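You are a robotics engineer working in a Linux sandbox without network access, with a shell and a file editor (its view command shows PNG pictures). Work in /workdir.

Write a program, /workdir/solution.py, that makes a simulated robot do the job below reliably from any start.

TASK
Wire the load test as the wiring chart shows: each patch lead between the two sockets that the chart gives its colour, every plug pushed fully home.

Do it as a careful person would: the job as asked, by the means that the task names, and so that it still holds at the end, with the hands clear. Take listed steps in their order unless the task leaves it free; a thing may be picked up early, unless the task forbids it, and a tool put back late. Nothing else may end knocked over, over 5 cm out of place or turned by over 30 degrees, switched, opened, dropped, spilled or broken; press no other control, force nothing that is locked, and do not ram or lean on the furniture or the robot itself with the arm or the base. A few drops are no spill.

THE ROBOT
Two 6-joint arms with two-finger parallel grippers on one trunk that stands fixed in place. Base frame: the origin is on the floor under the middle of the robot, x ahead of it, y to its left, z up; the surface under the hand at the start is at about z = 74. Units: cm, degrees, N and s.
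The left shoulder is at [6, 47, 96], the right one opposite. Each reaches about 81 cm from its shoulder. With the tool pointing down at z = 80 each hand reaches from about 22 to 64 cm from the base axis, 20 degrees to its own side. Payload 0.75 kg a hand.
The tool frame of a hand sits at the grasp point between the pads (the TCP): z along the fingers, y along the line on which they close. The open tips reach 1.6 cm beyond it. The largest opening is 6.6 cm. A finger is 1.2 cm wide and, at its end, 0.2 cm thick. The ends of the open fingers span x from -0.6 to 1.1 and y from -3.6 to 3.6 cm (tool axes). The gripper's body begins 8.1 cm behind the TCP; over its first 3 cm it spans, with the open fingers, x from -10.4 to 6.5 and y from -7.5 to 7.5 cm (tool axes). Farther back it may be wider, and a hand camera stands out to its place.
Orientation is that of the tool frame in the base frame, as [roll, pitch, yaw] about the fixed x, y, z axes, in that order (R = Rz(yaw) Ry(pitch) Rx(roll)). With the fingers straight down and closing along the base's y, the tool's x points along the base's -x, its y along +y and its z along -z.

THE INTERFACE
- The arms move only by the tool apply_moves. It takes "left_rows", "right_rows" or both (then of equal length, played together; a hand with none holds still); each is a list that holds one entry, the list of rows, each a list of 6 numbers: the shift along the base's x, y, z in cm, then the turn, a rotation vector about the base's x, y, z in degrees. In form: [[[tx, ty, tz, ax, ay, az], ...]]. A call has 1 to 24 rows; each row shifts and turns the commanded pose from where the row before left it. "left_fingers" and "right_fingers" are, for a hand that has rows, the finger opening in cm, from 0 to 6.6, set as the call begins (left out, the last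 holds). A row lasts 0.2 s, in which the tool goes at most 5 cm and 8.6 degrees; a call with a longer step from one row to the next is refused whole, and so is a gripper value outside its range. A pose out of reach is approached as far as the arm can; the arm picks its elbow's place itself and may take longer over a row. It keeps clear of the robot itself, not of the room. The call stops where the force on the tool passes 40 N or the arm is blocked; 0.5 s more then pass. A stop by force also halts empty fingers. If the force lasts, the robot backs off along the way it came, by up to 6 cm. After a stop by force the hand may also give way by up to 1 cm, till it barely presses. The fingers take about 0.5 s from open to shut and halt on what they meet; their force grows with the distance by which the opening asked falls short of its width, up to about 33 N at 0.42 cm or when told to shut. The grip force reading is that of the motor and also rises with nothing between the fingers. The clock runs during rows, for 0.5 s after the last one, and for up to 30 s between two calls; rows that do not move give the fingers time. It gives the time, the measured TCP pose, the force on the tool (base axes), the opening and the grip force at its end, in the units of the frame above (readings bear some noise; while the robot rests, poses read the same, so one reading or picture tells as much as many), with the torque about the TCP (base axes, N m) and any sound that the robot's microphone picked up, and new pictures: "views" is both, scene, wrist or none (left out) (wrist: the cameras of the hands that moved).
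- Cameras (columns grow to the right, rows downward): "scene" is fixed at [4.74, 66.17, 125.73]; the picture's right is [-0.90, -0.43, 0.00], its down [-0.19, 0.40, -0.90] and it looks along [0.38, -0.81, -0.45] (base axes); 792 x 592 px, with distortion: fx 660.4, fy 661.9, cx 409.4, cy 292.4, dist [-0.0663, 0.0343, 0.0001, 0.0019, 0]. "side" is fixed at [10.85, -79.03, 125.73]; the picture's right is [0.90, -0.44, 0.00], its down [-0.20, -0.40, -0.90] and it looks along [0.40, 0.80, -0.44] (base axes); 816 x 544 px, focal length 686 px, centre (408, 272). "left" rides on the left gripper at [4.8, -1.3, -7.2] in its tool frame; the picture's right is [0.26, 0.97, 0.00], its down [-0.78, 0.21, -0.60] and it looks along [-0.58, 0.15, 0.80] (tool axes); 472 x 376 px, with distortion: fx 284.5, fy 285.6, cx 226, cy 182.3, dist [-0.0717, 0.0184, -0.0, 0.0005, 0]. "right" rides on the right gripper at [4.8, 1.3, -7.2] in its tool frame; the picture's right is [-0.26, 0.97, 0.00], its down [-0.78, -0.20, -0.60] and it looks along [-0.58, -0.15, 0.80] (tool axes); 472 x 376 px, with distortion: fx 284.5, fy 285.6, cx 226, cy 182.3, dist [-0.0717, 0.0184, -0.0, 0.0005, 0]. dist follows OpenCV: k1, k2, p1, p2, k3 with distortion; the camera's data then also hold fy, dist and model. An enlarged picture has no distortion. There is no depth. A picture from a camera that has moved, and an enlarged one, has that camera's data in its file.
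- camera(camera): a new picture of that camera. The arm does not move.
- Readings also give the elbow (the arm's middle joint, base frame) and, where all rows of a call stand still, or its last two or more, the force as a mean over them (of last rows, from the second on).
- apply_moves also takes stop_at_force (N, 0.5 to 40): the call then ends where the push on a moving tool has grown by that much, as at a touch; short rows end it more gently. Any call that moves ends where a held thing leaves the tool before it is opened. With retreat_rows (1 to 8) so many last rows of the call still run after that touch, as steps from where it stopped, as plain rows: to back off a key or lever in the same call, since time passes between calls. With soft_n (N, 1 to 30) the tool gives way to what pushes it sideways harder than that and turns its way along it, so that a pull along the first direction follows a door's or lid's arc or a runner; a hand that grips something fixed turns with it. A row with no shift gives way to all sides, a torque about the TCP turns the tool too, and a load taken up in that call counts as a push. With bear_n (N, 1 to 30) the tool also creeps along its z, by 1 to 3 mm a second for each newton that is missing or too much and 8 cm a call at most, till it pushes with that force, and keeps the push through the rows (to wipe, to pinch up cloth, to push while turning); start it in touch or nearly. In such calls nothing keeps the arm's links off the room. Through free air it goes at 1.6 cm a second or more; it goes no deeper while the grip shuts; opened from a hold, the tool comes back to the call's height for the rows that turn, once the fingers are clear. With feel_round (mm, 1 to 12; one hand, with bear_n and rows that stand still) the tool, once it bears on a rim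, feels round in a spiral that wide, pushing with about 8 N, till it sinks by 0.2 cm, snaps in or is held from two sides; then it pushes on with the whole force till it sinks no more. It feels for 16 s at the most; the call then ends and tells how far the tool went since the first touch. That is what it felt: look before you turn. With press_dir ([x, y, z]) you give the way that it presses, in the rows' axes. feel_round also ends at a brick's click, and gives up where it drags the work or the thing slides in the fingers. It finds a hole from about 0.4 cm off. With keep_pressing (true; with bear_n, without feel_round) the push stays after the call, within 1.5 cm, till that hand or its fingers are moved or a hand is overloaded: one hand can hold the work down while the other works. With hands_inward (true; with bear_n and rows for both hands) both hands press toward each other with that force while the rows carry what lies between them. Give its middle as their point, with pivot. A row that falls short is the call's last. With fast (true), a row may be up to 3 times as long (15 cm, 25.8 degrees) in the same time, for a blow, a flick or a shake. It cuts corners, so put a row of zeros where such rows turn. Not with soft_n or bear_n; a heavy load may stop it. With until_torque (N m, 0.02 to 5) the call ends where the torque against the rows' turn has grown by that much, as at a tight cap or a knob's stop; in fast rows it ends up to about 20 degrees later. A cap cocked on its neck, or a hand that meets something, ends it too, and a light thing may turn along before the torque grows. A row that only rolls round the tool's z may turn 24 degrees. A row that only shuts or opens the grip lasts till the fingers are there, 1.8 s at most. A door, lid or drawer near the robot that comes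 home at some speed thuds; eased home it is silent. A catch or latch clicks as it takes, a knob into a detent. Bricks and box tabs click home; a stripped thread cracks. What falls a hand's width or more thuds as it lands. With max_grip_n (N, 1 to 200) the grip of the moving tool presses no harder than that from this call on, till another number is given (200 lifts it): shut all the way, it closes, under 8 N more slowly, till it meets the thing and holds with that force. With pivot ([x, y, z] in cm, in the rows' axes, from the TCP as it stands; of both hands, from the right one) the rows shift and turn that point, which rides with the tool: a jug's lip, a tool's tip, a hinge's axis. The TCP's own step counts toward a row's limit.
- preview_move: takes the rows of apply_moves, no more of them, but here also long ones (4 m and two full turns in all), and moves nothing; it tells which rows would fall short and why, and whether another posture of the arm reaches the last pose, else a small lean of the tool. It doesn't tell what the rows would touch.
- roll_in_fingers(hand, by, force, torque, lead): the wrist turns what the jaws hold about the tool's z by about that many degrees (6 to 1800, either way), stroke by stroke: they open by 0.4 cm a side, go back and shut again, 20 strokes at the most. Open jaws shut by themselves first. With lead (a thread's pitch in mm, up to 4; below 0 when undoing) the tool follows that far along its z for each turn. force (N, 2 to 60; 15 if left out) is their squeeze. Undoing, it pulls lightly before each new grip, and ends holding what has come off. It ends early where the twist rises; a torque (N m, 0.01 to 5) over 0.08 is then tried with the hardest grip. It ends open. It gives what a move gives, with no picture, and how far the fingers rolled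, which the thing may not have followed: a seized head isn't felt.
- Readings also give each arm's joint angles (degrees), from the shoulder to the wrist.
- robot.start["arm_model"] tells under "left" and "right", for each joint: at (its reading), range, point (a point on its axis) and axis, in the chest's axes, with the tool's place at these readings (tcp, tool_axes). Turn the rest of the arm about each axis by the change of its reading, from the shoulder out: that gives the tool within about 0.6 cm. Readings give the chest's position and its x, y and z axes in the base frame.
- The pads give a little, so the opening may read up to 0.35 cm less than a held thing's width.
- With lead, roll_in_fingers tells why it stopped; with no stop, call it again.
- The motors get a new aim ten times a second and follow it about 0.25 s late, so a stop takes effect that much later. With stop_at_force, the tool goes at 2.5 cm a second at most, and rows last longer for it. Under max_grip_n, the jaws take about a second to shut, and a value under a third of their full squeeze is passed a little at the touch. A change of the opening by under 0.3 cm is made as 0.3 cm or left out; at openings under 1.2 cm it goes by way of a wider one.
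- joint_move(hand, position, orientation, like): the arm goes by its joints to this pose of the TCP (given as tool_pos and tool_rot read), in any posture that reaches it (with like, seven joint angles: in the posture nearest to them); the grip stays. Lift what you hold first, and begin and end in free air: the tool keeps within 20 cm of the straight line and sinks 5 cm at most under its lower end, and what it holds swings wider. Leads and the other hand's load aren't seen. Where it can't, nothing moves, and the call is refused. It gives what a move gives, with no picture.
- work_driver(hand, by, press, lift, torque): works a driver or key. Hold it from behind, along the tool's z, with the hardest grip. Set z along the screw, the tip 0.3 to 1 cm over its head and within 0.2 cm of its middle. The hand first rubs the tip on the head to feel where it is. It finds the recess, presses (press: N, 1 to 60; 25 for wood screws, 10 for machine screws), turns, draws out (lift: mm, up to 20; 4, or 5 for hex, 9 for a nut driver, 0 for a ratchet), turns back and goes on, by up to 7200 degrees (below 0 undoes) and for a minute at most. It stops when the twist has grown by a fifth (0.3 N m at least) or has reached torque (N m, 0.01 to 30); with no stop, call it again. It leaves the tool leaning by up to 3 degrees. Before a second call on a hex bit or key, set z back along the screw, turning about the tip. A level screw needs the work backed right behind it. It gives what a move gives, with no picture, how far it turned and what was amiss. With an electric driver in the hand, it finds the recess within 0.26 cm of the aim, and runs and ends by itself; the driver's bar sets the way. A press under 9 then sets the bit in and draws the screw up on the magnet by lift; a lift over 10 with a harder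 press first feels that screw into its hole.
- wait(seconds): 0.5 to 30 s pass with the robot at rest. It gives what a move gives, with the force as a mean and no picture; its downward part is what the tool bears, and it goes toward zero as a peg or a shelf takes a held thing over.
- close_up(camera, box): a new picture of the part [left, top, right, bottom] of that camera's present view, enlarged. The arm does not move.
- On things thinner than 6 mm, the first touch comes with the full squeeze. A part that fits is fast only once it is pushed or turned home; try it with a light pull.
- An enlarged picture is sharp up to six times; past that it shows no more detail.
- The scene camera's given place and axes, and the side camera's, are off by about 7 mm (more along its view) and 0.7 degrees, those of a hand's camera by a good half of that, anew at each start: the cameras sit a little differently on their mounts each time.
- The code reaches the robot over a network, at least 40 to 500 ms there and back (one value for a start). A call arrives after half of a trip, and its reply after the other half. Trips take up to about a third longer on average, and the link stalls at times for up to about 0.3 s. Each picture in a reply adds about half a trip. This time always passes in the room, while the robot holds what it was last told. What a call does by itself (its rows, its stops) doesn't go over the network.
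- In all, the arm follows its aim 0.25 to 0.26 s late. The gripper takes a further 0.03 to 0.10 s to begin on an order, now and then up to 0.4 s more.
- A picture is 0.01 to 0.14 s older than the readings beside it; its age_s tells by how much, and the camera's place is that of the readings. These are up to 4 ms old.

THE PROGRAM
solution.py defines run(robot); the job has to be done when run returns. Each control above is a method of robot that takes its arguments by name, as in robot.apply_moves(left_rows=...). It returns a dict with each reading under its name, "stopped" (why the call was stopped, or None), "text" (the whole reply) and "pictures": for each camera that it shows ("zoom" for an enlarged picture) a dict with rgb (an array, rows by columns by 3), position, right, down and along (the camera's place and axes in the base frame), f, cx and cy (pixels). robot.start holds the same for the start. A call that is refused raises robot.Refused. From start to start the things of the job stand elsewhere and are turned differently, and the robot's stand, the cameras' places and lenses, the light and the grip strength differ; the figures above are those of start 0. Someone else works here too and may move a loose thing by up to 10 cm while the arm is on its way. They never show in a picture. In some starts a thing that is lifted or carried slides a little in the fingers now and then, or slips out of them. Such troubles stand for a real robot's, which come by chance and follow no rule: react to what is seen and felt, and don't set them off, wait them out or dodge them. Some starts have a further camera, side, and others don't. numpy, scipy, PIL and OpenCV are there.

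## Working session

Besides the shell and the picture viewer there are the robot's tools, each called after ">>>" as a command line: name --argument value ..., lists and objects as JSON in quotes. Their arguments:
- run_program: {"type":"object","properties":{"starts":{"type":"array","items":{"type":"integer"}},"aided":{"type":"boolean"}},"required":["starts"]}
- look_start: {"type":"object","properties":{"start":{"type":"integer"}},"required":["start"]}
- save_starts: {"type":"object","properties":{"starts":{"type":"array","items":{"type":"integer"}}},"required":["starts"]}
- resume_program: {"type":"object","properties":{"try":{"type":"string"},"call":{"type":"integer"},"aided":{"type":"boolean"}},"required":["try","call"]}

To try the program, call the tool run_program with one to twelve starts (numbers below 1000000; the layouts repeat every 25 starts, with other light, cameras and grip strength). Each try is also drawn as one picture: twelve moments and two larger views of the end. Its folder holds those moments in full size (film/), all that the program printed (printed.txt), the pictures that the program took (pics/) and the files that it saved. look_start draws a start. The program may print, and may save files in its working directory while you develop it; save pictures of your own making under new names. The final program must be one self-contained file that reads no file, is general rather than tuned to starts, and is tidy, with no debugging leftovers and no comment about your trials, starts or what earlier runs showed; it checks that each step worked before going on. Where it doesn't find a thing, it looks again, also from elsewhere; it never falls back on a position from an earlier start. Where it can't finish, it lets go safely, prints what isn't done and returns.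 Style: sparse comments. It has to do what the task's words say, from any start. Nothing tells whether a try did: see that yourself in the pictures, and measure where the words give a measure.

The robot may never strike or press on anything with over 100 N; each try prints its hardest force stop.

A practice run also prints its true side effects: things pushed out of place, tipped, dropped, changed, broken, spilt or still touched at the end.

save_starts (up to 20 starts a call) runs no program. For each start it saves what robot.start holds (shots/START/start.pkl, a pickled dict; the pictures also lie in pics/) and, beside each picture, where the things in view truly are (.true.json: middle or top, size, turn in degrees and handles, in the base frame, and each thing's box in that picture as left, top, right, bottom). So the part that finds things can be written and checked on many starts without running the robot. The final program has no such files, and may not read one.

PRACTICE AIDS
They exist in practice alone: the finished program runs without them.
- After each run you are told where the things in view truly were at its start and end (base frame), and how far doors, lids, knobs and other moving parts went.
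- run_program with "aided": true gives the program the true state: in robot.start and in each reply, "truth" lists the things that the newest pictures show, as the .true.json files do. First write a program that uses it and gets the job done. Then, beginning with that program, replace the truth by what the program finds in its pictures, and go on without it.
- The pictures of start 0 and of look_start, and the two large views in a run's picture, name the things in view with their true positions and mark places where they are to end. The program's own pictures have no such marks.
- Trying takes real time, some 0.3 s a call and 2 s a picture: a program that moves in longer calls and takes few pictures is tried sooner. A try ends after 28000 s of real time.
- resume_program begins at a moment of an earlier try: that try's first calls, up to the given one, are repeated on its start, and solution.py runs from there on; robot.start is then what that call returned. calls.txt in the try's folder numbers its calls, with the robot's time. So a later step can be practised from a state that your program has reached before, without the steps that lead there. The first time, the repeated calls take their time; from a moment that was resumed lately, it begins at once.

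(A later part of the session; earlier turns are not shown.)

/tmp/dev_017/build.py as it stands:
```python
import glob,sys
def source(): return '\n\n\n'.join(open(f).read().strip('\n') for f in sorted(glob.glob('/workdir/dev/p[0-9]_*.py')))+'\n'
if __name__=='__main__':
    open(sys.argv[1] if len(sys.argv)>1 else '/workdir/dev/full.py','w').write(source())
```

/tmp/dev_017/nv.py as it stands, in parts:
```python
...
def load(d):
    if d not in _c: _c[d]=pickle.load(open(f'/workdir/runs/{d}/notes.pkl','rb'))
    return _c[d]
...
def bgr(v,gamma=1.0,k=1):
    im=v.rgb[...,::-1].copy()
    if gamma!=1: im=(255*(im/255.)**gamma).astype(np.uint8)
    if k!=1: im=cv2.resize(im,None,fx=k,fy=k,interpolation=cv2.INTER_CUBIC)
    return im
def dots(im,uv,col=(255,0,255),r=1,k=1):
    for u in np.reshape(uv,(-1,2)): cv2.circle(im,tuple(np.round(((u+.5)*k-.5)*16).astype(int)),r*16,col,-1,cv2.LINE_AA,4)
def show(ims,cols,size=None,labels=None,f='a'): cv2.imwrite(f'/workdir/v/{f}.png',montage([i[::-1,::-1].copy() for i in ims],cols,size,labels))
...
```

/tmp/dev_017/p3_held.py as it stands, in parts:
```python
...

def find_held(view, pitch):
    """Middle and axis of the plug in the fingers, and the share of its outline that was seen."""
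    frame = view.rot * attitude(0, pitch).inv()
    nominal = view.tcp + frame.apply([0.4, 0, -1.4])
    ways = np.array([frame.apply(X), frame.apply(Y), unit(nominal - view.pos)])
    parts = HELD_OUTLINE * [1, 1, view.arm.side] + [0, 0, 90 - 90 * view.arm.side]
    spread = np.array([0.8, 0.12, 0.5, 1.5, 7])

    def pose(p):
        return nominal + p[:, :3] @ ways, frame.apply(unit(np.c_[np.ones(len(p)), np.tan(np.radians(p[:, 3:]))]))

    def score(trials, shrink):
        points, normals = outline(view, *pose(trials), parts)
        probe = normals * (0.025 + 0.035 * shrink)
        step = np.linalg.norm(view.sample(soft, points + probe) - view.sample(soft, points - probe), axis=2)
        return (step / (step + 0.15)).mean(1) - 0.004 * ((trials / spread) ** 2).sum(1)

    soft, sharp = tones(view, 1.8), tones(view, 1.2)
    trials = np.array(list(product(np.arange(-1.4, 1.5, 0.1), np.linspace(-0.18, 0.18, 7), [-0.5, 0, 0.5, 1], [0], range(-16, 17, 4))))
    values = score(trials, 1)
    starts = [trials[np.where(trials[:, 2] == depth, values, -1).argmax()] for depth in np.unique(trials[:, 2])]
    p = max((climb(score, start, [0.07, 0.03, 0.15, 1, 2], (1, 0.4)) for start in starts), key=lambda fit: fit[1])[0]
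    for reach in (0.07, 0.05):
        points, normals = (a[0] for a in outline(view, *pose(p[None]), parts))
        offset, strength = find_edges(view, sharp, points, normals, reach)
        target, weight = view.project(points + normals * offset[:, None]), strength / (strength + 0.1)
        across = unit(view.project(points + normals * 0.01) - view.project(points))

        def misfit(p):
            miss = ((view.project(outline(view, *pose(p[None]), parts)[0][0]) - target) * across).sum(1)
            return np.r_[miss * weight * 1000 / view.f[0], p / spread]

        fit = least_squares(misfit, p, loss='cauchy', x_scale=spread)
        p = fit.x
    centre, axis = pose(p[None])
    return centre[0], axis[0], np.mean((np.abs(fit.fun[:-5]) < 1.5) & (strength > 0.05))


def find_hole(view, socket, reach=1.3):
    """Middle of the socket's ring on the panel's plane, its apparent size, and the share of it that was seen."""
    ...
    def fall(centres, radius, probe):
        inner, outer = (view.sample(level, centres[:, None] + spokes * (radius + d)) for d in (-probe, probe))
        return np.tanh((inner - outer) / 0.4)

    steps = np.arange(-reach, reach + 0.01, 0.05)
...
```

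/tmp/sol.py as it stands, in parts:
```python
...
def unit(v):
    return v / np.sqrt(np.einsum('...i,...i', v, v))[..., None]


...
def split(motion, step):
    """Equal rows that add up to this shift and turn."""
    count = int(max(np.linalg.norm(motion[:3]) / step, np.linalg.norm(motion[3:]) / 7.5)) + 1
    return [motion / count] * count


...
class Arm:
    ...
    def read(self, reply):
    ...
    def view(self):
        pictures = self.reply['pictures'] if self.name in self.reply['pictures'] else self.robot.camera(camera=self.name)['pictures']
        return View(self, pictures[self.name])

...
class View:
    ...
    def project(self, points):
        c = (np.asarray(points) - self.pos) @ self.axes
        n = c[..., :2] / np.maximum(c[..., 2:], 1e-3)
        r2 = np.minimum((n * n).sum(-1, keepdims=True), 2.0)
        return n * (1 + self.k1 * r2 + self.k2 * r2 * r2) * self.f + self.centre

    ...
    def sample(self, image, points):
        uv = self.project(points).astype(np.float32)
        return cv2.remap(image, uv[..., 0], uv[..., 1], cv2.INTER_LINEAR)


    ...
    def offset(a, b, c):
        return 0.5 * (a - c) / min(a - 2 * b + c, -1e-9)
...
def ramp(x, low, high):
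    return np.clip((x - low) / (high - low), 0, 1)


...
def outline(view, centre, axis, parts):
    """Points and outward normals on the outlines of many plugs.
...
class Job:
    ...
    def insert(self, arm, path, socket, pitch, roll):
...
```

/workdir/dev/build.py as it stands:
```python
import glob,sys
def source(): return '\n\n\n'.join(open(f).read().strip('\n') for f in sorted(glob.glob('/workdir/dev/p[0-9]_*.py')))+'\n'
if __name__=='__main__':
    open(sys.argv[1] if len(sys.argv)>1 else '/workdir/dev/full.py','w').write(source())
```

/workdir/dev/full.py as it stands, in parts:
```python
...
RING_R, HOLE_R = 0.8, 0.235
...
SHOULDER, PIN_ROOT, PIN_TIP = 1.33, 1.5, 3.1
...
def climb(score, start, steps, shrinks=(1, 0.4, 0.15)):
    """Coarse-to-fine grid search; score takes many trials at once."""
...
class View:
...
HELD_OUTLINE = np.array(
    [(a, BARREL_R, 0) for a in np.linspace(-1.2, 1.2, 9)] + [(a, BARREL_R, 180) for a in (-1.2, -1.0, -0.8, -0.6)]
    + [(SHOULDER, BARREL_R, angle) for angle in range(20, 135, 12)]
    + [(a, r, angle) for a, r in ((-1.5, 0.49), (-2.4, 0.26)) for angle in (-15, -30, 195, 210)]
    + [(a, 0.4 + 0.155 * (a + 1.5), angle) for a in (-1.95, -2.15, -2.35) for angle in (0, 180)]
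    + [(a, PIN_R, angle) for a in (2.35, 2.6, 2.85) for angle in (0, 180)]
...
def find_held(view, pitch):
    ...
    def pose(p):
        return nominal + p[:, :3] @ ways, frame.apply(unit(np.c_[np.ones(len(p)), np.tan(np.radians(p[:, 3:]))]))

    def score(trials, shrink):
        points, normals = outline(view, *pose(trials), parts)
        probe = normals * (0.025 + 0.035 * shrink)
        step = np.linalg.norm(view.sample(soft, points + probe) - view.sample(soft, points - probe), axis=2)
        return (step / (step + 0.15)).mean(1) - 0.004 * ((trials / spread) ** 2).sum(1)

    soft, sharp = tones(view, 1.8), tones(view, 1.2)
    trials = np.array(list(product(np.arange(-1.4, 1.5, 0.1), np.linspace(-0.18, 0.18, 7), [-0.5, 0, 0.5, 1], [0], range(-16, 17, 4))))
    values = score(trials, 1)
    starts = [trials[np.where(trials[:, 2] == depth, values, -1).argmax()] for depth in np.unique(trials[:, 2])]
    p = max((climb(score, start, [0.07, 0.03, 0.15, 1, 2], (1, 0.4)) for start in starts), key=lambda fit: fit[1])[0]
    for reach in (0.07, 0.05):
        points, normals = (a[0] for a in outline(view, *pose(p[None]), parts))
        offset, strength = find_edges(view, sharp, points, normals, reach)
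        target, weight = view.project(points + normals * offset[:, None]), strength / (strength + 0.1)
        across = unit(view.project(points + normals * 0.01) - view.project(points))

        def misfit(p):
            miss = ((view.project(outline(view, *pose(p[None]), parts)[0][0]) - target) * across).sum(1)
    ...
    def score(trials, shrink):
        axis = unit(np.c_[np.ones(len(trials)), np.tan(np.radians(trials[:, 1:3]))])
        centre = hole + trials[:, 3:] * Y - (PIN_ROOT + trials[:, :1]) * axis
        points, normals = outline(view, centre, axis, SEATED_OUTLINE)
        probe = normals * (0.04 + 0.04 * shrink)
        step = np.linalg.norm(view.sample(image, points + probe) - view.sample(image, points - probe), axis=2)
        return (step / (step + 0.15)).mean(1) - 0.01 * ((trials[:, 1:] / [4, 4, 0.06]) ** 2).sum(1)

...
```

```bash
cd /workdir; cp -r dev /tmp/dev_021; python3 - <<'E'
p='/workdir/dev/p3_held.py'; s=open(p).read()
s=s.replace('''def find_held(view, pitch):
''','''def mask_near_finger(view):
    """Mark what the finger on the camera's side hides while it holds a plug."""
    corners = view.tcp + view.rot.apply(np.array([[0.6, 0.59, 1.6], [1.43, 1.15, -4], [1.5, 4, -2]]) * [1, -view.arm.side, 1])
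    cv2.fillPoly(view.clear, [view.project(corners).astype(np.int32)], 0)
    view.clear = cv2.GaussianBlur(view.clear, (0, 0), 4)


def find_held(view, pitch):
''')
s=s.replace('''        return (step / (step + 0.15)).mean(1) - 0.004 * ((trials / spread) ** 2).sum(1)
''','''        return ((step / (step + 0.15) - 0.5) * view.sample(view.clear, points)).mean(1) - 0.004 * ((trials / spread) ** 2).sum(1)
''')
s=s.replace("[-0.5, 0, 0.5, 1], [0]","[-1, -0.5, 0, 0.5, 1], [0]")
s=s.replace('''        target, weight = view.project(points + normals * offset[:, None]), strength / (strength + 0.1)
''','''        visible = view.sample(view.clear, points[None])[0]
        target, weight = view.project(points + normals * offset[:, None]), visible * strength / (strength + 0.1)
''')
s=s.replace("np.mean((np.abs(fit.fun[:-5]) < 1.5) & (strength > 0.05))","np.average((np.abs(fit.fun[:-5]) < 1.5) & (strength > 0.05), weights=visible + 1e-6)")
s=s.replace('''        return np.tanh((inner - outer) / 0.4)
''','''        return np.tanh((inner - outer) / 0.4) * view.sample(view.clear, centres[:, None] + spokes * radius)
''')
open(p,'w').write(s)
E
python3 dev/build.py
cat > /tmp/ev.py <<'E'
import sys,os; os.environ['OMP_NUM_THREADS']='1'; sys.path.insert(0,'/workdir/dev')
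from nv import *
import multiprocessing as mp
S=pickle.load(open('/tmp/aims.pkl','rb'))
def one(i):
    cv2.setNumThreads(1); s=S[i]; v=s['view']; v.clear=np.ones(v.rgb.shape[:2],np.float32); mask_near_finger(v)
    c,ax,seen=find_held(v,s['pitch']); h,size,share=find_hole(v,s['socket'],1.3)
    return i,dict(c=c,ax=ax,seen=seen,h=h,size=size,share=share)
if __name__=='__main__':
    I=[i for i,s in enumerate(S) if eval(sys.argv[1])]
    with mp.Pool(2) as P: R=dict(P.map(one,I))
    pickle.dump(R,open(sys.argv[2],'wb'))
E
cat > /tmp/ev2.py <<'E'
import sys; sys.path.insert(0,'/workdir/dev')
from nv import *
S=pickle.load(open('/tmp/aims.pkl','rb')); R=pickle.load(open(sys.argv[1],'rb')); G={}
for i,r in R.items():
    s=S[i]; t=s['t']; v=s['view']; ax=unit(np.r_[1,np.radians([(t['yaw']+180)%180-90,t['tilt']-90])]); true=s['hole']-np.array(t['centre'])-2.3*ax
    h=v.pos+(r['h']-v.pos)/r['size']**.4; new=h-r['c']-PIN_TIP*r['ax']-true; old=s['miss']+h-r['h']-true
    row=np.r_[old[1]*v.arm.side,old[2],s['axis'][1]-t['tilt']+90,s['seen'],s['share'],new[0],new[1]*v.arm.side,new[2],np.degrees(r['ax'][2])-t['tilt']+90,r['seen'],r['share']]
    if len(sys.argv)>2 and eval(sys.argv[2]): print(i,s['id'],t['name'][:3],'gap %.1f tilt %d ah %.1f'%(true[0],t['tilt']-90,s['ahead']),row[:5],row[5:])
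    G.setdefault(s['id'].split('#')[0]+v.arm.name[0],[]).append(row)
for k,A in sorted(G.items()):
    A=np.array(A); print(k,len(A),'old',np.median(A[:,:5],0),np.percentile(abs(A[:,:3]-np.median(A[:,:3],0)),80,0),'new',np.median(A[:,5:],0),np.percentile(abs(A[:,5:9]-np.median(A[:,5:9],0)),80,0))
E
time python3 /tmp/ev.py "'s10' in s['id'] or i%4==0" /tmp/e1.pkl; python3 /tmp/ev2.py /tmp/e1.pkl "'s10' in s['id'] or r['seen']<.65"
```

```text
32 017s1#277 blu gap 0.4 tilt 0 ah 0.8 [ 0.04 -0.09 -1.55  0.65  0.67] [ 0.21  0.04 -0.09 -1.44  0.64  0.67]
56 017s3#129 gre gap 1.8 tilt 14 ah 0.0 [ -0.06   0.78 -16.29   0.48   0.62] [-0.12  0.03  0.4  -8.28  0.61  0.62]
60 017s3#141 gre gap 1.3 tilt 19 ah 0.3 [  0.1    1.03 -16.72   0.56   0.65] [  0.08   0.24   0.32 -12.55   0.62   0.63]
68 017s3#179 gre gap 1.7 tilt 14 ah 1.3 [ -0.85   1.82 -26.3    0.5    0.66] [ -0.61  -0.85   1.82 -26.29   0.5    0.66]
76 017s3#225 yel gap 0.7 tilt -2 ah 0.6 [-0.66  0.69 -0.68  0.65  0.1 ] [-0.14 -1.16 -0.87 -0.67  0.65  0.07]
100 017s3#368 blu gap 0.0 tilt -9 ah 1.0 [-0.47 -0.07  0.86  0.5   0.46] [ 0.18 -0.47 -0.07  0.96  0.52  0.46]
144 021s10#31 red gap 2.2 tilt -1 ah 1.0 [ 0.06 -0.12 -1.12  0.73  0.97] [ 0.13  0.06 -0.12 -1.11  0.73  0.97]
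145 021s10#33 red gap 1.0 tilt 1 ah 1.1 [ 0.05 -0.11 -0.67  0.81  0.92] [ 0.05  0.05 -0.11 -0.74  0.81  0.92]
146 021s10#52 red gap 2.1 tilt 1 ah 1.0 [ 0.11 -0.09 -1.22  0.77  0.94] [ 0.04  0.11 -0.09 -1.22  0.77  0.94]
147 021s10#54 red gap 0.9 tilt 1 ah 1.1 [ 0.05 -0.09 -0.57  0.73  0.87] [-0.    0.05 -0.09 -0.56  0.73  0.87]
148 021s10#59 red gap 1.5 tilt 3 ah 1.1 [ 0.02 -0.05 -1.21  0.71  0.88] [ 0.03  0.02 -0.05 -1.19  0.71  0.88]
149 021s10#78 bla gap 2.5 tilt 0 ah 1.7 [-0.18  0.83 -2.9   0.46  0.26] [-0.59 -0.01  0.4   0.41  0.73  0.26]
150 021s10#91 blu gap 3.0 tilt -1 ah 0.4 [-0.22  0.33 -6.79  0.54  0.31] [ 0.16 -0.23  0.34 -6.75  0.54  0.28]
151 021s10#102 gre gap 2.2 tilt 2 ah 1.0 [-0.16  0.02 -0.69  0.52  0.55] [ 0.09 -0.15  0.01 -1.15  0.59  0.55]
152 021s10#114 yel gap 2.6 tilt -1 ah 0.5 [ 0.02 -0.06 -1.49  0.75  1.  ] [-0.02  0.02 -0.06 -1.51  0.77  1.  ]
153 021s10#116 yel gap 0.8 tilt 1 ah 0.5 [ 0.03 -0.05 -1.27  0.75  0.8 ] [ 0.01  0.03 -0.05 -1.27  0.75  0.8 ]
154 021s10#133 yel gap 2.3 tilt -1 ah 1.1 [ 0.04 -0.05 -0.6   0.6   0.98] [-0.09  0.04 -0.06 -0.66  0.63  0.98]
155 021s10#135 yel gap 1.0 tilt 1 ah 1.1 [ 0.01 -0.08 -0.57  0.67  0.84] [-0.06  0.01 -0.08 -0.58  0.67  0.84]
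156 021s10#158 blu gap 2.0 tilt -1 ah 0.3 [-0.13 -0.91 10.2   0.46  0.28] [ 1.45 -0.13 -0.92 10.07  0.48  0.28]
157 021s10#169 bla gap 2.8 tilt 2 ah 0.7 [-0.06  0.08 -0.07  0.62  0.49] [-0.27 -0.05  0.06  2.52  0.69  0.48]
158 021s10#171 bla gap 1.1 tilt 0 ah 0.7 [-0.14  0.05 -0.65  0.67  0.42] [-0.02 -0.11  0.03 -0.14  0.81  0.4 ]
159 021s10#228 bla gap 1.6 tilt -3 ah 1.8 [-0.41  0.99 -9.31  0.5   0.93] [-0.01 -0.41  0.99 -9.31  0.5   0.93]
160 021s10#241 blu gap 3.0 tilt -1 ah 0.4 [-0.06 -0.01 -0.82  0.58  0.42] [ 0.12 -0.07 -0.   -0.73  0.64  0.42]
161 021s10#243 blu gap 0.9 tilt 1 ah 0.4 [-0.05 -0.05 -1.34  0.62  0.38] [ 0.07 -0.04 -0.06 -1.01  0.69  0.38]
162 021s10#245 blu gap 0.9 tilt 1 ah 0.3 [-0.09 -0.13 -1.3   0.67  0.26] [ 0.26  1.02  0.12 -1.18  0.71  0.21]
163 021s10#252 blu gap 1.2 tilt 3 ah 0.3 [ 0.23  0.21 -1.75  0.73  0.17] [ 0.52  1.3  -1.08 -1.79  0.81  0.17]
164 021s10#254 blu gap 1.5 tilt 3 ah 0.4 [-0.08 -0.01 -1.69  0.71  0.42] [ 0.13 -0.08 -0.01 -1.63  0.77  0.42]
165 021s10#256 blu gap 0.9 tilt 1 ah 0.4 [-0.02 -0.04 -1.01  0.67  0.6 ] [ 0.18 -0.01 -0.04 -0.91  0.76  0.6 ]
166 021s10#258 blu gap 0.7 tilt 1 ah 0.3 [-0.11 -0.13 -2.44  0.73  0.31] [ 0.36  0.89  0.21 -2.61  0.74  0.23]
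167 021s10#277 blu gap 3.1 tilt 0 ah 0.3 [-0.08  0.01 -0.28  0.6   0.25] [-0.12 -0.09  0.01 -0.34  0.64  0.27]
168 021s10#279 blu gap 3.1 tilt 1 ah 0.3 [-0.09  0.1  -1.19  0.62  0.55] [-0.08 -0.09  0.11 -1.17  0.69  0.55]
169 021s10#281 blu gap 1.4 tilt 1 ah 0.3 [-0.03  0.1  -1.01  0.67  0.36] [-0.13 -0.03  0.1  -1.1   0.76  0.36]
170 021s10#298 gre gap 2.9 tilt -2 ah 1.4 [-0.38  0.5  -4.14  0.56  0.21] [-0.2  -0.36  0.49 -4.55  0.51  0.21]
171 021s10#300 gre gap 3.1 tilt -2 ah 1.4 [-0.47  0.54 -4.59  0.56  0.25] [-0.2  -0.47  0.54 -4.62  0.57  0.24]
172 021s10#302 gre gap 3.4 tilt -3 ah 1.4 [-0.47  0.54 -3.33  0.54  0.7 ] [-0.27 -0.16  0.08  1.35  0.63  0.7 ]
173 021s10#304 gre gap 1.2 tilt 4 ah 1.6 [-0.22  0.54 -3.29  0.5   0.63] [-0.33  0.    0.07  1.71  0.59  0.63]
174 021s10#332 gre gap 2.6 tilt -6 ah 0.9 [-0.24  0.15 -1.8   0.52  0.85] [-0.05 -0.16  0.07 -0.76  0.74  0.85]
175 021s10#334 gre gap 1.0 tilt 2 ah 0.9 [-0.09  0.09 -0.13  0.54  0.46] [-0.09 -0.08  0.09 -0.14  0.59  0.46]
176 021s10#336 gre gap 0.9 tilt 0 ah 0.9 [-0.15  0.6  -3.32  0.48  0.16] [ 0.12  1.12 -0.54  0.47  0.65  0.16]
177 021s10#338 gre gap 1.1 tilt 0 ah 1.0 [-0.18  0.33 -2.95  0.52  0.24] [-0.01  0.83 -0.13 -2.85  0.53  0.24]
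178 021s10#340 gre gap 1.4 tilt 0 ah 0.8 [-0.16  0.27 -4.39  0.58  0.62] [-0.04 -0.16  0.27 -4.3   0.6   0.62]
179 021s10#342 gre gap 1.0 tilt 5 ah 1.0 [-0.17  0.41 -3.27  0.5   0.65] [-0.23 -0.17  0.41 -3.3   0.55  0.65]
180 021s10#359 bla gap 1.3 tilt -5 ah 1.9 [-0.15 -0.11  0.44  0.6   0.82] [-0.   -0.15 -0.11  0.44  0.6   0.82]
181 021s10#386 bla gap 3.1 tilt -7 ah 0.6 [-0.09  0.03 -0.5   0.75  1.  ] [-0.15 -0.09  0.03 -0.48  0.75  1.  ]
182 021s10#388 bla gap 1.1 tilt 0 ah 0.6 [-0.02 -0.01  0.31  0.75  0.82] [-0.15 -0.02 -0.01  0.3   0.75  0.82]
183 021s10#424 gre gap 2.6 tilt -1 ah 1.1 [-0.29  0.43 -4.45  0.48  0.57] [-0.13 -0.29  0.45 -4.19  0.48  0.57]
184 021s10#426 gre gap 1.1 tilt 5 ah 1.2 [-0.26  0.47 -3.91  0.54  0.3 ] [-0.1   0.95  0.29  2.48  0.63  0.2 ]
185 021s10#432 gre gap 1.8 tilt 5 ah 1.1 [-0.2   0.35 -4.99  0.5   0.15] [ 0.39  1.17 -1.55 -0.98  0.66  0.1 ]
186 021s10#434 gre gap 2.2 tilt 5 ah 1.2 [-0.23  0.56 -4.26  0.54  0.42] [-0.1   0.03  0.06 -0.49  0.61  0.42]
187 021s10#436 gre gap 1.3 tilt 5 ah 1.0 [-0.02  0.11 -1.8   0.56  0.73] [-0.02 -0.01  0.09 -1.59  0.69  0.73]
188 021s10#438 gre gap 0.9 tilt 1 ah 1.2 [-0.26  0.21 -0.8   0.52  0.28] [ 0.13 -0.04 -0.05 -0.71  0.72  0.28]
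189 021s10#440 gre gap 1.1 tilt 1 ah 1.1 [-0.26  0.47 -4.64  0.52  0.39] [-0.05 -0.02  0.02 -0.07  0.72  0.39]
190 021s10#442 gre gap 0.8 tilt 5 ah 1.2 [-0.1   0.11  0.15  0.52  0.37] [ 0.02  0.03  0.02 -0.27  0.6   0.37]
191 021s10#457 gre gap 3.3 tilt -1 ah 0.3 [ 0.14  0.58 -0.33  0.69  0.13] [ 0.01  0.    0.02 -0.31  0.74  0.16]
192 021s10#459 gre gap 3.4 tilt -1 ah 0.2 [-0.04 -0.01 -0.33  0.71  0.53] [ 0.01 -0.04 -0.02 -0.31  0.76  0.53]
193 021s10#461 gre gap 1.0 tilt 0 ah 0.3 [-0.   -0.04  0.86  0.62  0.52] [-0.03 -0.02 -0.02  1.17  0.63  0.52]
194 021s10#487 gre gap 3.2 tilt -1 ah 0.5 [-0.04 -0.18 -1.11  0.65  0.21] [-0.22  0.44  0.55 -0.98  0.6   0.13]
195 021s10#489 gre gap 3.4 tilt -1 ah 0.5 [-0.09  0.06 -1.17  0.62  0.22] [-0.02 -0.09  0.05 -1.14  0.66  0.22]
196 021s10#491 gre gap 3.7 tilt -1 ah 0.5 [-0.13  0.1  -1.18  0.6   0.48] [-0.12 -0.12  0.09 -0.83  0.68  0.48]
197 021s10#493 gre gap 1.1 tilt 1 ah 0.5 [-0.11  0.06 -1.64  0.6   0.57] [ 0.06 -0.11  0.06 -1.67  0.64  0.57]
198 021s10#495 gre gap 0.9 tilt 1 ah 0.4 [-0.18  0.12 -2.51  0.6   0.37] [ 0.01 -0.16  0.1  -2.34  0.73  0.37]
248 021s11#356 blu gap 1.0 tilt 0 ah 1.4 [-0.04 -0.02  0.05  0.69  0.42] [ 0.07 -0.04 -0.03 -0.06  0.62  0.42]
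260 021s12#91 yel gap 0.7 tilt 1 ah 0.7 [ 0.02 -0.16 -0.64  0.67  0.74] [ 0.2   0.02 -0.16 -0.49  0.64  0.74]
017s1l 4 old [-0.   -0.06 -0.66  0.73  0.69] [0.08 0.03 0.98] new [ 0.14  0.01 -0.07 -0.76  0.73  0.68] [0.13 0.08 0.04 0.66]
017s1r 7 old [ 0.   -0.03 -0.5   0.77  0.82] [0.06 0.11 0.9 ] new [ 0.02  0.   -0.03 -0.41  0.77  0.82] [0.23 0.06 0.11 0.92]
017s3l 6 old [-0.07  0.03  0.41  0.89  0.83] [0.16 0.41 0.45] new [-0.05 -0.11 -0.05  0.43  0.88  0.83] [0.09 0.2  0.63 0.48]
017s3r 11 old [-0.   -0.05  0.43  0.81  0.65] [ 0.1   0.83 16.72] new [ 0.    0.   -0.05  0.43  0.81  0.63] [0.21 0.24 0.37 8.72]
021s0l 3 old [-0.04 -0.05 -1.21  0.75  0.92] [0.03 0.1  0.48] new [ 0.02 -0.04 -0.05 -1.2   0.75  0.92] [0.14 0.03 0.1  0.6 ]
021s0r 5 old [0.03 0.02 0.32 0.85 0.84] [0.04 0.06 0.67] new [-0.1   0.03  0.02  0.52  0.83  0.84] [0.08 0.04 0.06 0.75]
021s10l 13 old [ 0.02 -0.06 -0.67  0.73  0.92] [0.1  0.06 0.91] new [-0.    0.02 -0.06 -0.74  0.73  0.92] [0.11 0.1  0.06 0.93]
021s10r 42 old [-0.13  0.11 -1.66  0.57  0.39] [0.13 0.38 2.52] new [-0.02 -0.05  0.06 -0.94  0.65  0.39] [0.24 0.4  0.34 2.59]
021s11l 6 old [-0.03 -0.05 -0.14  0.85  0.65] [0.03 0.07 0.85] new [-0.01 -0.03 -0.05 -0.14  0.88  0.65] [0.06 0.03 0.07 0.85]
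021s11r 8 old [-0.04 -0.05 -0.53  0.77  0.8 ] [0.05 0.05 0.55] new [-0.03 -0.04 -0.05 -0.56  0.8   0.8 ] [0.09 0.05 0.05 0.53]
021s12l 4 old [-0.01 -0.05 -0.46  0.71  0.75] [0.04 0.08 0.45] new [ 0.02 -0.   -0.06 -0.44  0.71  0.75] [0.14 0.04 0.08 0.38]
021s12r 4 old [-0.07 -0.05  0.2   0.84  0.77] [0.07 0.05 1.81] new [-0.1  -0.07 -0.05  0.21  0.84  0.77] [0.09 0.07 0.05 1.78]
021s8l 3 old [ 0.   -0.01 -1.1   0.77  0.84] [0.05 0.06 0.26] new [-0.02  0.   -0.01 -1.1   0.77  0.84] [0.13 0.05 0.06 0.26]
021s8r 3 old [ 0.02 -0.03 -0.24  0.81  0.8 ] [0.05 0.02 1.34] new [ 0.02  0.02 -0.03 -0.17  0.81  0.8 ] [0.15 0.05 0.02 1.26]
021s9l 6 old [-0.01 -0.02 -0.04  0.78  0.81] [0.04 0.07 1.28] new [-0.   -0.   -0.02 -0.06  0.78  0.81] [0.09 0.04 0.07 1.29]
021s9r 2 old [-0.    0.04 -0.76  0.76  0.84] [0.01 0.03 0.04] new [-0.07 -0.    0.03 -0.76  0.74  0.84] [0.02 0.01 0.03 0.03]
real	4m40.671s
user	6m12.028s
sys	2m34.348s
```

```bash
cd /workdir; cat > /tmp/ev3.py <<'E'
import sys; sys.path.insert(0,'/workdir/dev')
from nv import *
S=pickle.load(open('/tmp/aims.pkl','rb')); R=pickle.load(open(sys.argv[1],'rb')); ims=[];L=[]
for i in eval(sys.argv[2]):
    s=S[i]; r=R[i]; v=s['view']; v.clear=np.ones(v.rgb.shape[:2],np.float32); mask_near_finger(v); im=bgr(v,.6,2)
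    e=cv2.resize(v.clear,None,fx=2,fy=2); im[abs(e-.5)<.04]=(255,255,0)
    parts = HELD_OUTLINE * [1, 1, v.arm.side] + [0, 0, 90 - 90 * v.arm.side]
    dots(im,v.project(outline(v,r['c'][None],r['ax'][None],parts)[0][0]),r=2,k=2)
    t=np.radians(np.arange(0,360,20)); dots(im,v.project(r['h']+r['size']*RING_R*np.c_[0*t,np.cos(t),np.sin(t)]),(0,255,255),2,2)
    ims.append(im[100:,220:-220]); L.append('%d %.2f %.2f'%(i,r['seen'],r['share']))
show(ims,int(sys.argv[3]),(420,543),L)
E
python3 /tmp/ev3.py /tmp/e1.pkl "150,170,177,178,183,184,56,68" 4
```

```text
(no output)
```

View /workdir/v/a.png

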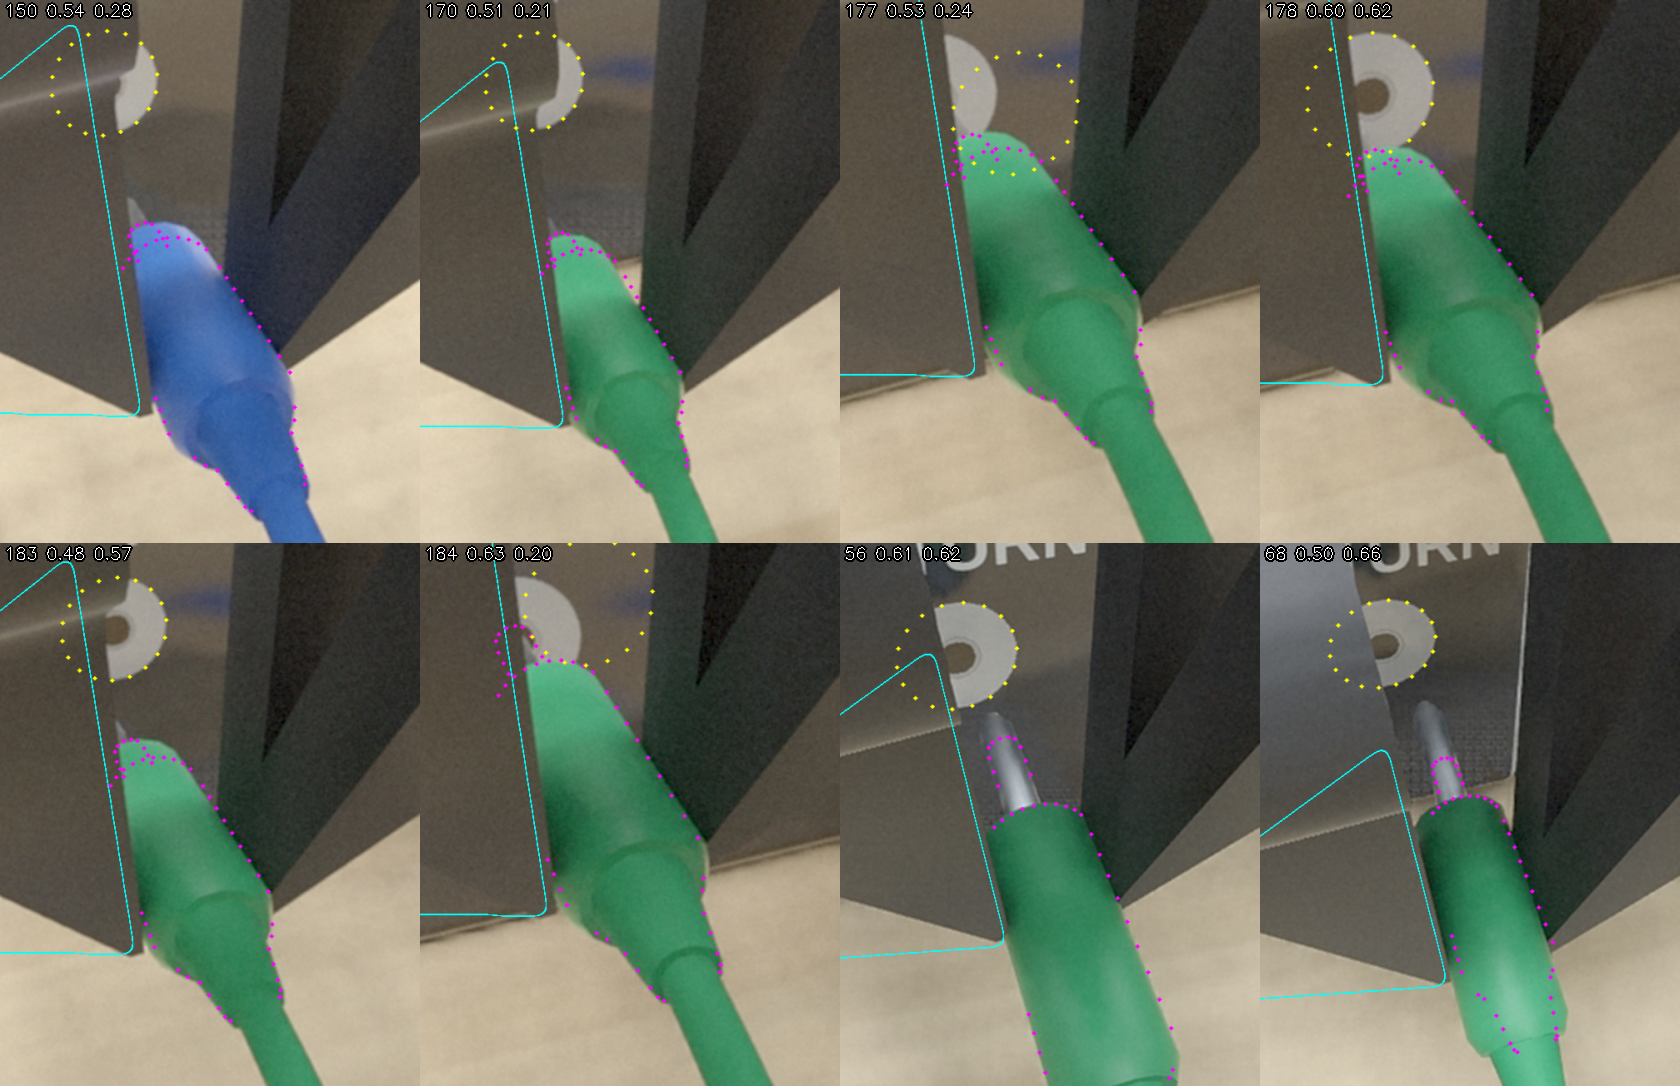

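```bash
cd /workdir; python3 - <<'E'
p='/workdir/dev/p3_held.py'; s=open(p).read()
s=s.replace('''        step = np.linalg.norm(view.sample(soft, points + probe) - view.sample(soft, points - probe), axis=2)
        return ((step''','''        inner = view.sample(soft, points - probe)
        step = np.linalg.norm(view.sample(soft, points + probe) - inner, axis=2)
        unlike = np.linalg.norm(inner[:, pin] - inner[:, shoulder].mean(1, keepdims=True), axis=2)
        step[:, pin] *= ramp(unlike, 0.15, 0.5)
        return ((step''')
s=s.replace('''    spread = np.array([0.8, 0.12, 0.5, 1.5, 7])
''','''    pin, shoulder = parts[:, 0] > PIN_ROOT, parts[:, 0] == SHOULDER
    spread = np.array([0.8, 0.15, 0.5, 1.5, 7])
''')
s=s.replace("np.linspace(-0.18, 0.18, 7), [-1, -0.5, 0, 0.5, 1], [0], range(-16, 17, 4))","np.linspace(-0.24, 0.24, 9), [-1, -0.5, 0, 0.5, 1], [0], range(-20, 21, 4))")
open(p,'w').write(s)
E
python3 dev/build.py; export MALLOC_MMAP_THRESHOLD_=1000000000 MALLOC_TRIM_THRESHOLD_=1000000000; time python3 /tmp/ev.py "i in (56,60,68,100,149,150,151,156,159,170,171,172,174,175,177,178,179,183,186,190,198,154,248,260)" /tmp/e2.pkl; python3 /tmp/ev2.py /tmp/e2.pkl "1" | grep gap;  python3 /tmp/ev3.py /tmp/e2.pkl "150,170,177,178,183,156,56,68" 4
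```

```text
56 017s3#129 gre gap 1.8 tilt 14 ah 0.0 [ -0.06   0.78 -16.29   0.48   0.62] [  0.06   0.04   0.32 -10.27   0.6    0.62]
60 017s3#141 gre gap 1.3 tilt 19 ah 0.3 [  0.1    1.03 -16.72   0.56   0.65] [ -0.16   0.19   0.58 -12.38   0.71   0.63]
68 017s3#179 gre gap 1.7 tilt 14 ah 1.3 [ -0.85   1.82 -26.3    0.5    0.66] [  0.08  -0.59   0.38 -13.11   0.66   0.66]
100 017s3#368 blu gap 0.0 tilt -9 ah 1.0 [-0.47 -0.07  0.86  0.5   0.46] [ 0.2  -0.47 -0.07  0.83  0.51  0.46]
149 021s10#78 bla gap 2.5 tilt 0 ah 1.7 [-0.18  0.83 -2.9   0.46  0.26] [-0.6  -0.01  0.4   0.58  0.72  0.26]
150 021s10#91 blu gap 3.0 tilt -1 ah 0.4 [-0.22  0.33 -6.79  0.54  0.31] [ 0.03 -0.09  0.01 -1.95  0.66  0.28]
151 021s10#102 gre gap 2.2 tilt 2 ah 1.0 [-0.16  0.02 -0.69  0.52  0.55] [ 0.09 -0.13 -0.01 -0.88  0.58  0.55]
154 021s10#133 yel gap 2.3 tilt -1 ah 1.1 [ 0.04 -0.05 -0.6   0.6   0.98] [-0.09  0.04 -0.05 -0.6   0.63  0.98]
156 021s10#158 blu gap 2.0 tilt -1 ah 0.3 [-0.13 -0.91 10.2   0.46  0.28] [ 1.46 -0.13 -0.93 10.01  0.5   0.28]
159 021s10#228 bla gap 1.6 tilt -3 ah 1.8 [-0.41  0.99 -9.31  0.5   0.93] [ -0.04  -0.4    1.04 -10.25   0.54   0.93]
170 021s10#298 gre gap 2.9 tilt -2 ah 1.4 [-0.38  0.5  -4.14  0.56  0.21] [-0.21 -0.37  0.5  -4.53  0.57  0.21]
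171 021s10#300 gre gap 3.1 tilt -2 ah 1.4 [-0.47  0.54 -4.59  0.56  0.25] [-0.2  -0.47  0.52 -4.47  0.57  0.24]
172 021s10#302 gre gap 3.4 tilt -3 ah 1.4 [-0.47  0.54 -3.33  0.54  0.7 ] [-0.32 -0.17  0.09  1.9   0.6   0.7 ]
174 021s10#332 gre gap 2.6 tilt -6 ah 0.9 [-0.24  0.15 -1.8   0.52  0.85] [-0.06 -0.16  0.07 -0.47  0.65  0.85]
175 021s10#334 gre gap 1.0 tilt 2 ah 0.9 [-0.09  0.09 -0.13  0.54  0.46] [-0.05 -0.08  0.08 -0.37  0.58  0.46]
177 021s10#338 gre gap 1.1 tilt 0 ah 1.0 [-0.18  0.33 -2.95  0.52  0.24] [ 0.05  1.03 -0.46  0.16  0.64  0.24]
178 021s10#340 gre gap 1.4 tilt 0 ah 0.8 [-0.16  0.27 -4.39  0.58  0.62] [ 0.   -0.15  0.26 -4.6   0.56  0.62]
179 021s10#342 gre gap 1.0 tilt 5 ah 1.0 [-0.17  0.41 -3.27  0.5   0.65] [-0.05 -0.13  0.35 -4.42  0.51  0.65]
183 021s10#424 gre gap 2.6 tilt -1 ah 1.1 [-0.29  0.43 -4.45  0.48  0.57] [ 0.01 -0.02 -0.02 -1.15  0.61  0.57]
186 021s10#434 gre gap 2.2 tilt 5 ah 1.2 [-0.23  0.56 -4.26  0.54  0.42] [-0.1   0.01  0.09 -0.9   0.62  0.42]
190 021s10#442 gre gap 0.8 tilt 5 ah 1.2 [-0.1   0.11  0.15  0.52  0.37] [-0.13 -0.1   0.11  0.25  0.6   0.37]
198 021s10#495 gre gap 0.9 tilt 1 ah 0.4 [-0.18  0.12 -2.51  0.6   0.37] [-0.03 -0.1   0.01 -0.63  0.75  0.37]
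248 021s11#356 blu gap 1.0 tilt 0 ah 1.4 [-0.04 -0.02  0.05  0.69  0.42] [ 0.03 -0.05 -0.01  0.01  0.71  0.42]
260 021s12#91 yel gap 0.7 tilt 1 ah 0.7 [ 0.02 -0.16 -0.64  0.67  0.74] [ 0.19  0.02 -0.15 -0.45  0.66  0.74]
real	0m46.847s
user	1m25.413s
sys	0m3.570s
```

```bash
cd /workdir; cat > /tmp/dbg.py <<'E'
import sys,os; os.environ['OMP_NUM_THREADS']='1'; sys.path.insert(0,'/workdir/dev')
import full
from nv import *
src=open('/workdir/dev/p3_held.py').read()
src=src.replace("    p = max((climb(","""    starts += [trials[np.where(trials[:, 4] == t, values, -1).argmax()] for t in (-8,-4,0,4,8)]
    for st in starts:
        b,val=climb(score, st, [0.07, 0.03, 0.15, 1, 2], (1, 0.4)); c,ax=pose(b[None]); print('  ',st,'%.3f'%score(st[None],1)[0],b,'%.3f'%val,(c+3.1*ax)[0]-view.tcp)
    return
    p = max((climb(""")
exec(src,full.__dict__)
S=pickle.load(open('/tmp/aims.pkl','rb'))
for i in (170,178,179,56):
    s=S[i]; v=s['view']; v.clear=np.ones(v.rgb.shape[:2],np.float32); mask_near_finger(v); print(i); full.find_held(v,s['pitch'])
E
export MALLOC_MMAP_THRESHOLD_=1000000000 MALLOC_TRIM_THRESHOLD_=1000000000; python3 /tmp/dbg.py
```

```text
170
   [ 0.8  0.  -1.   0.  -4. ] 0.187 [ 0.87 -0.02 -0.58 -0.4  -4.  ] 0.192 [ 3.85  0.07 -1.45]
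   [ 0.9  0.  -0.5  0.  -4. ] 0.216 [ 0.89 -0.03 -0.08  1.    0.8 ] 0.194 [ 4.26  0.05 -1.5 ]
   [ 0.8  -0.06  0.    0.    0.  ] 0.224 [ 0.74 -0.13  0.27 -2.8  -3.6 ] 0.206 [ 4.36 -0.32 -1.96]
   [ 0.9  -0.12  0.5   0.    4.  ] 0.228 [ 0.7  -0.15  0.77 -2.8  -1.6 ] 0.204 [ 4.71 -0.43 -2.16]
   [ 0.8  -0.12  1.    0.    4.  ] 0.205 [ 0.74 -0.14  0.58 -2.4  -0.8 ] 0.199 [ 4.61 -0.36 -2.  ]
   [ 0.9  0.  -0.5  0.  -8. ] 0.188 [ 0.86 -0.03 -0.23  0.   -2.4 ] 0.195 [ 4.11  0.02 -1.58]
   [ 0.9  0.  -0.5  0.  -4. ] 0.216 [ 0.89 -0.03 -0.08  1.    0.8 ] 0.194 [ 4.26  0.05 -1.5 ]
   [ 0.8  -0.06  0.    0.    0.  ] 0.224 [ 0.74 -0.13  0.27 -2.8  -3.6 ] 0.206 [ 4.36 -0.32 -1.96]
   [ 0.9  -0.12  0.5   0.    4.  ] 0.228 [ 0.7  -0.15  0.77 -2.8  -1.6 ] 0.204 [ 4.71 -0.43 -2.16]
   [ 0.9  -0.12  0.5   0.    8.  ] 0.196 [ 0.9  -0.09  0.35  0.6   4.  ] 0.203 [ 4.6  -0.11 -1.6 ]
178
   [ 0.8  -0.06 -1.    0.   -8.  ] 0.222 [ 0.87 -0.12 -0.58  0.   -4.  ] 0.241 [ 3.98  0.07 -1.03]
   [ 0.9  -0.12 -0.5   0.   -4.  ] 0.270 [ 0.76 -0.19 -0.23 -2.8  -6.  ] 0.249 [ 4.15 -0.21 -1.34]
   [ 0.9  -0.18  0.    0.    0.  ] 0.252 [ 0.9  -0.22  0.18 -1.4   0.4 ] 0.229 [ 4.63 -0.24 -1.2 ]
   [ 0.8  -0.24  0.5   0.    4.  ] 0.267 [ 0.9  -0.23  0.29 -1.    2.  ] 0.229 [ 4.71 -0.25 -1.18]
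   [ 0.9  -0.24  1.    0.    4.  ] 0.233 [ 0.9  -0.25  0.58 -0.6   4.  ] 0.223 [ 4.94 -0.3  -1.23]
   [ 0.8  -0.06 -1.    0.   -8.  ] 0.222 [ 0.87 -0.12 -0.58  0.   -4.  ] 0.241 [ 3.98  0.07 -1.03]
   [ 0.9  -0.12 -0.5   0.   -4.  ] 0.270 [ 0.76 -0.19 -0.23 -2.8  -6.  ] 0.249 [ 4.15 -0.21 -1.34]
   [ 0.9  -0.18  0.    0.    0.  ] 0.252 [ 0.9  -0.22  0.18 -1.4   0.4 ] 0.229 [ 4.63 -0.24 -1.2 ]
   [ 0.8  -0.24  0.5   0.    4.  ] 0.267 [ 0.9  -0.23  0.29 -1.    2.  ] 0.229 [ 4.71 -0.25 -1.18]
   [ 0.9  -0.24  1.    0.    8.  ] 0.220 [ 0.9  -0.25  0.58 -0.6   4.  ] 0.223 [ 4.94 -0.3  -1.23]
179
   [ 0.8  -0.12 -1.    0.   -4.  ] 0.219 [ 0.87 -0.12 -0.58  1.   -3.2 ] 0.230 [ 4.03  0.3  -0.67]
   [ 0.9  -0.18 -0.5   0.   -4.  ] 0.252 [ 0.77 -0.21 -0.2  -2.8  -5.6 ] 0.238 [ 4.29 -0.04 -1.  ]
   [ 0.9  -0.18  0.    0.    0.  ] 0.258 [ 0.77 -0.21 -0.18 -2.8  -5.6 ] 0.238 [ 4.31 -0.04 -1.01]
   [ 0.7  -0.24  0.5   0.    0.  ] 0.243 [ 0.81 -0.23  0.08 -1.6  -2.  ] 0.229 [ 4.56 -0.03 -0.93]
   [ 0.6  -0.24  1.    0.    0.  ] 0.211 [ 0.8  -0.26  0.58 -0.4   2.4 ] 0.198 [ 4.94 -0.07 -0.94]
   [ 0.9  -0.12 -1.    0.   -8.  ] 0.218 [ 0.87 -0.12 -0.58  1.   -3.2 ] 0.230 [ 4.03  0.3  -0.67]
   [ 0.9  -0.18 -0.5   0.   -4.  ] 0.252 [ 0.77 -0.21 -0.2  -2.8  -5.6 ] 0.238 [ 4.29 -0.04 -1.  ]
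   [ 0.9  -0.18  0.    0.    0.  ] 0.258 [ 0.77 -0.21 -0.18 -2.8  -5.6 ] 0.238 [ 4.31 -0.04 -1.01]
   [ 0.9  -0.24  0.5   0.    4.  ] 0.239 [ 0.77 -0.23  0.14 -1.4  -1.6 ] 0.225 [ 4.57 -0.03 -0.94]
   [ 0.9  -0.24  1.    0.    8.  ] 0.152 [ 0.82 -0.26  0.58 -0.8   2.4 ] 0.201 [ 4.96 -0.09 -0.93]
56
   [-0.5   0.18 -1.    0.   -8.  ] 0.102 [-0.57  0.16 -0.58 -1.2  -6.4 ] 0.121 [ 2.32  0.19 -1.62]
   [-0.7   0.12 -0.5   0.    0.  ] 0.165 [-0.69  0.06 -0.08 -2.8   0.  ] 0.245 [ 2.61 -0.07 -1.61]
   [-0.8   0.06  0.    0.   12.  ] 0.230 [-0.74  0.06  0.42 -2.    6.4 ] 0.251 [ 2.91 -0.1  -1.61]
   [-0.8   0.06  0.5   0.   12.  ] 0.262 [-0.76  0.06  0.44 -2.    6.4 ] 0.250 [ 2.91 -0.11 -1.63]
   [-0.8   0.06  1.    0.   16.  ] 0.250 [-0.76  0.06  0.64 -1.   10.4 ] 0.239 [ 3.04 -0.08 -1.55]
   [-0.5   0.12  0.    0.   -8.  ] 0.182 [-0.64  0.07 -0.03 -2.8  -2.4 ] 0.235 [ 2.67 -0.08 -1.78]
   [-0.6   0.12  0.    0.   -4.  ] 0.194 [-0.63  0.06  0.12 -2.8   0.  ] 0.257 [ 2.8  -0.11 -1.76]
   [-0.6   0.12  0.    0.    0.  ] 0.229 [-0.64  0.06  0.24 -2.8   1.2 ] 0.263 [ 2.88 -0.12 -1.78]
   [-0.7   0.06  0.5   0.    4.  ] 0.211 [-0.67  0.05  0.41 -2.8   2.4 ] 0.262 [ 2.97 -0.16 -1.83]
   [-0.7   0.06  0.5   0.    8.  ] 0.244 [-0.67  0.05  0.41 -2.8   2.4 ] 0.262 [ 2.97 -0.16 -1.83]
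```

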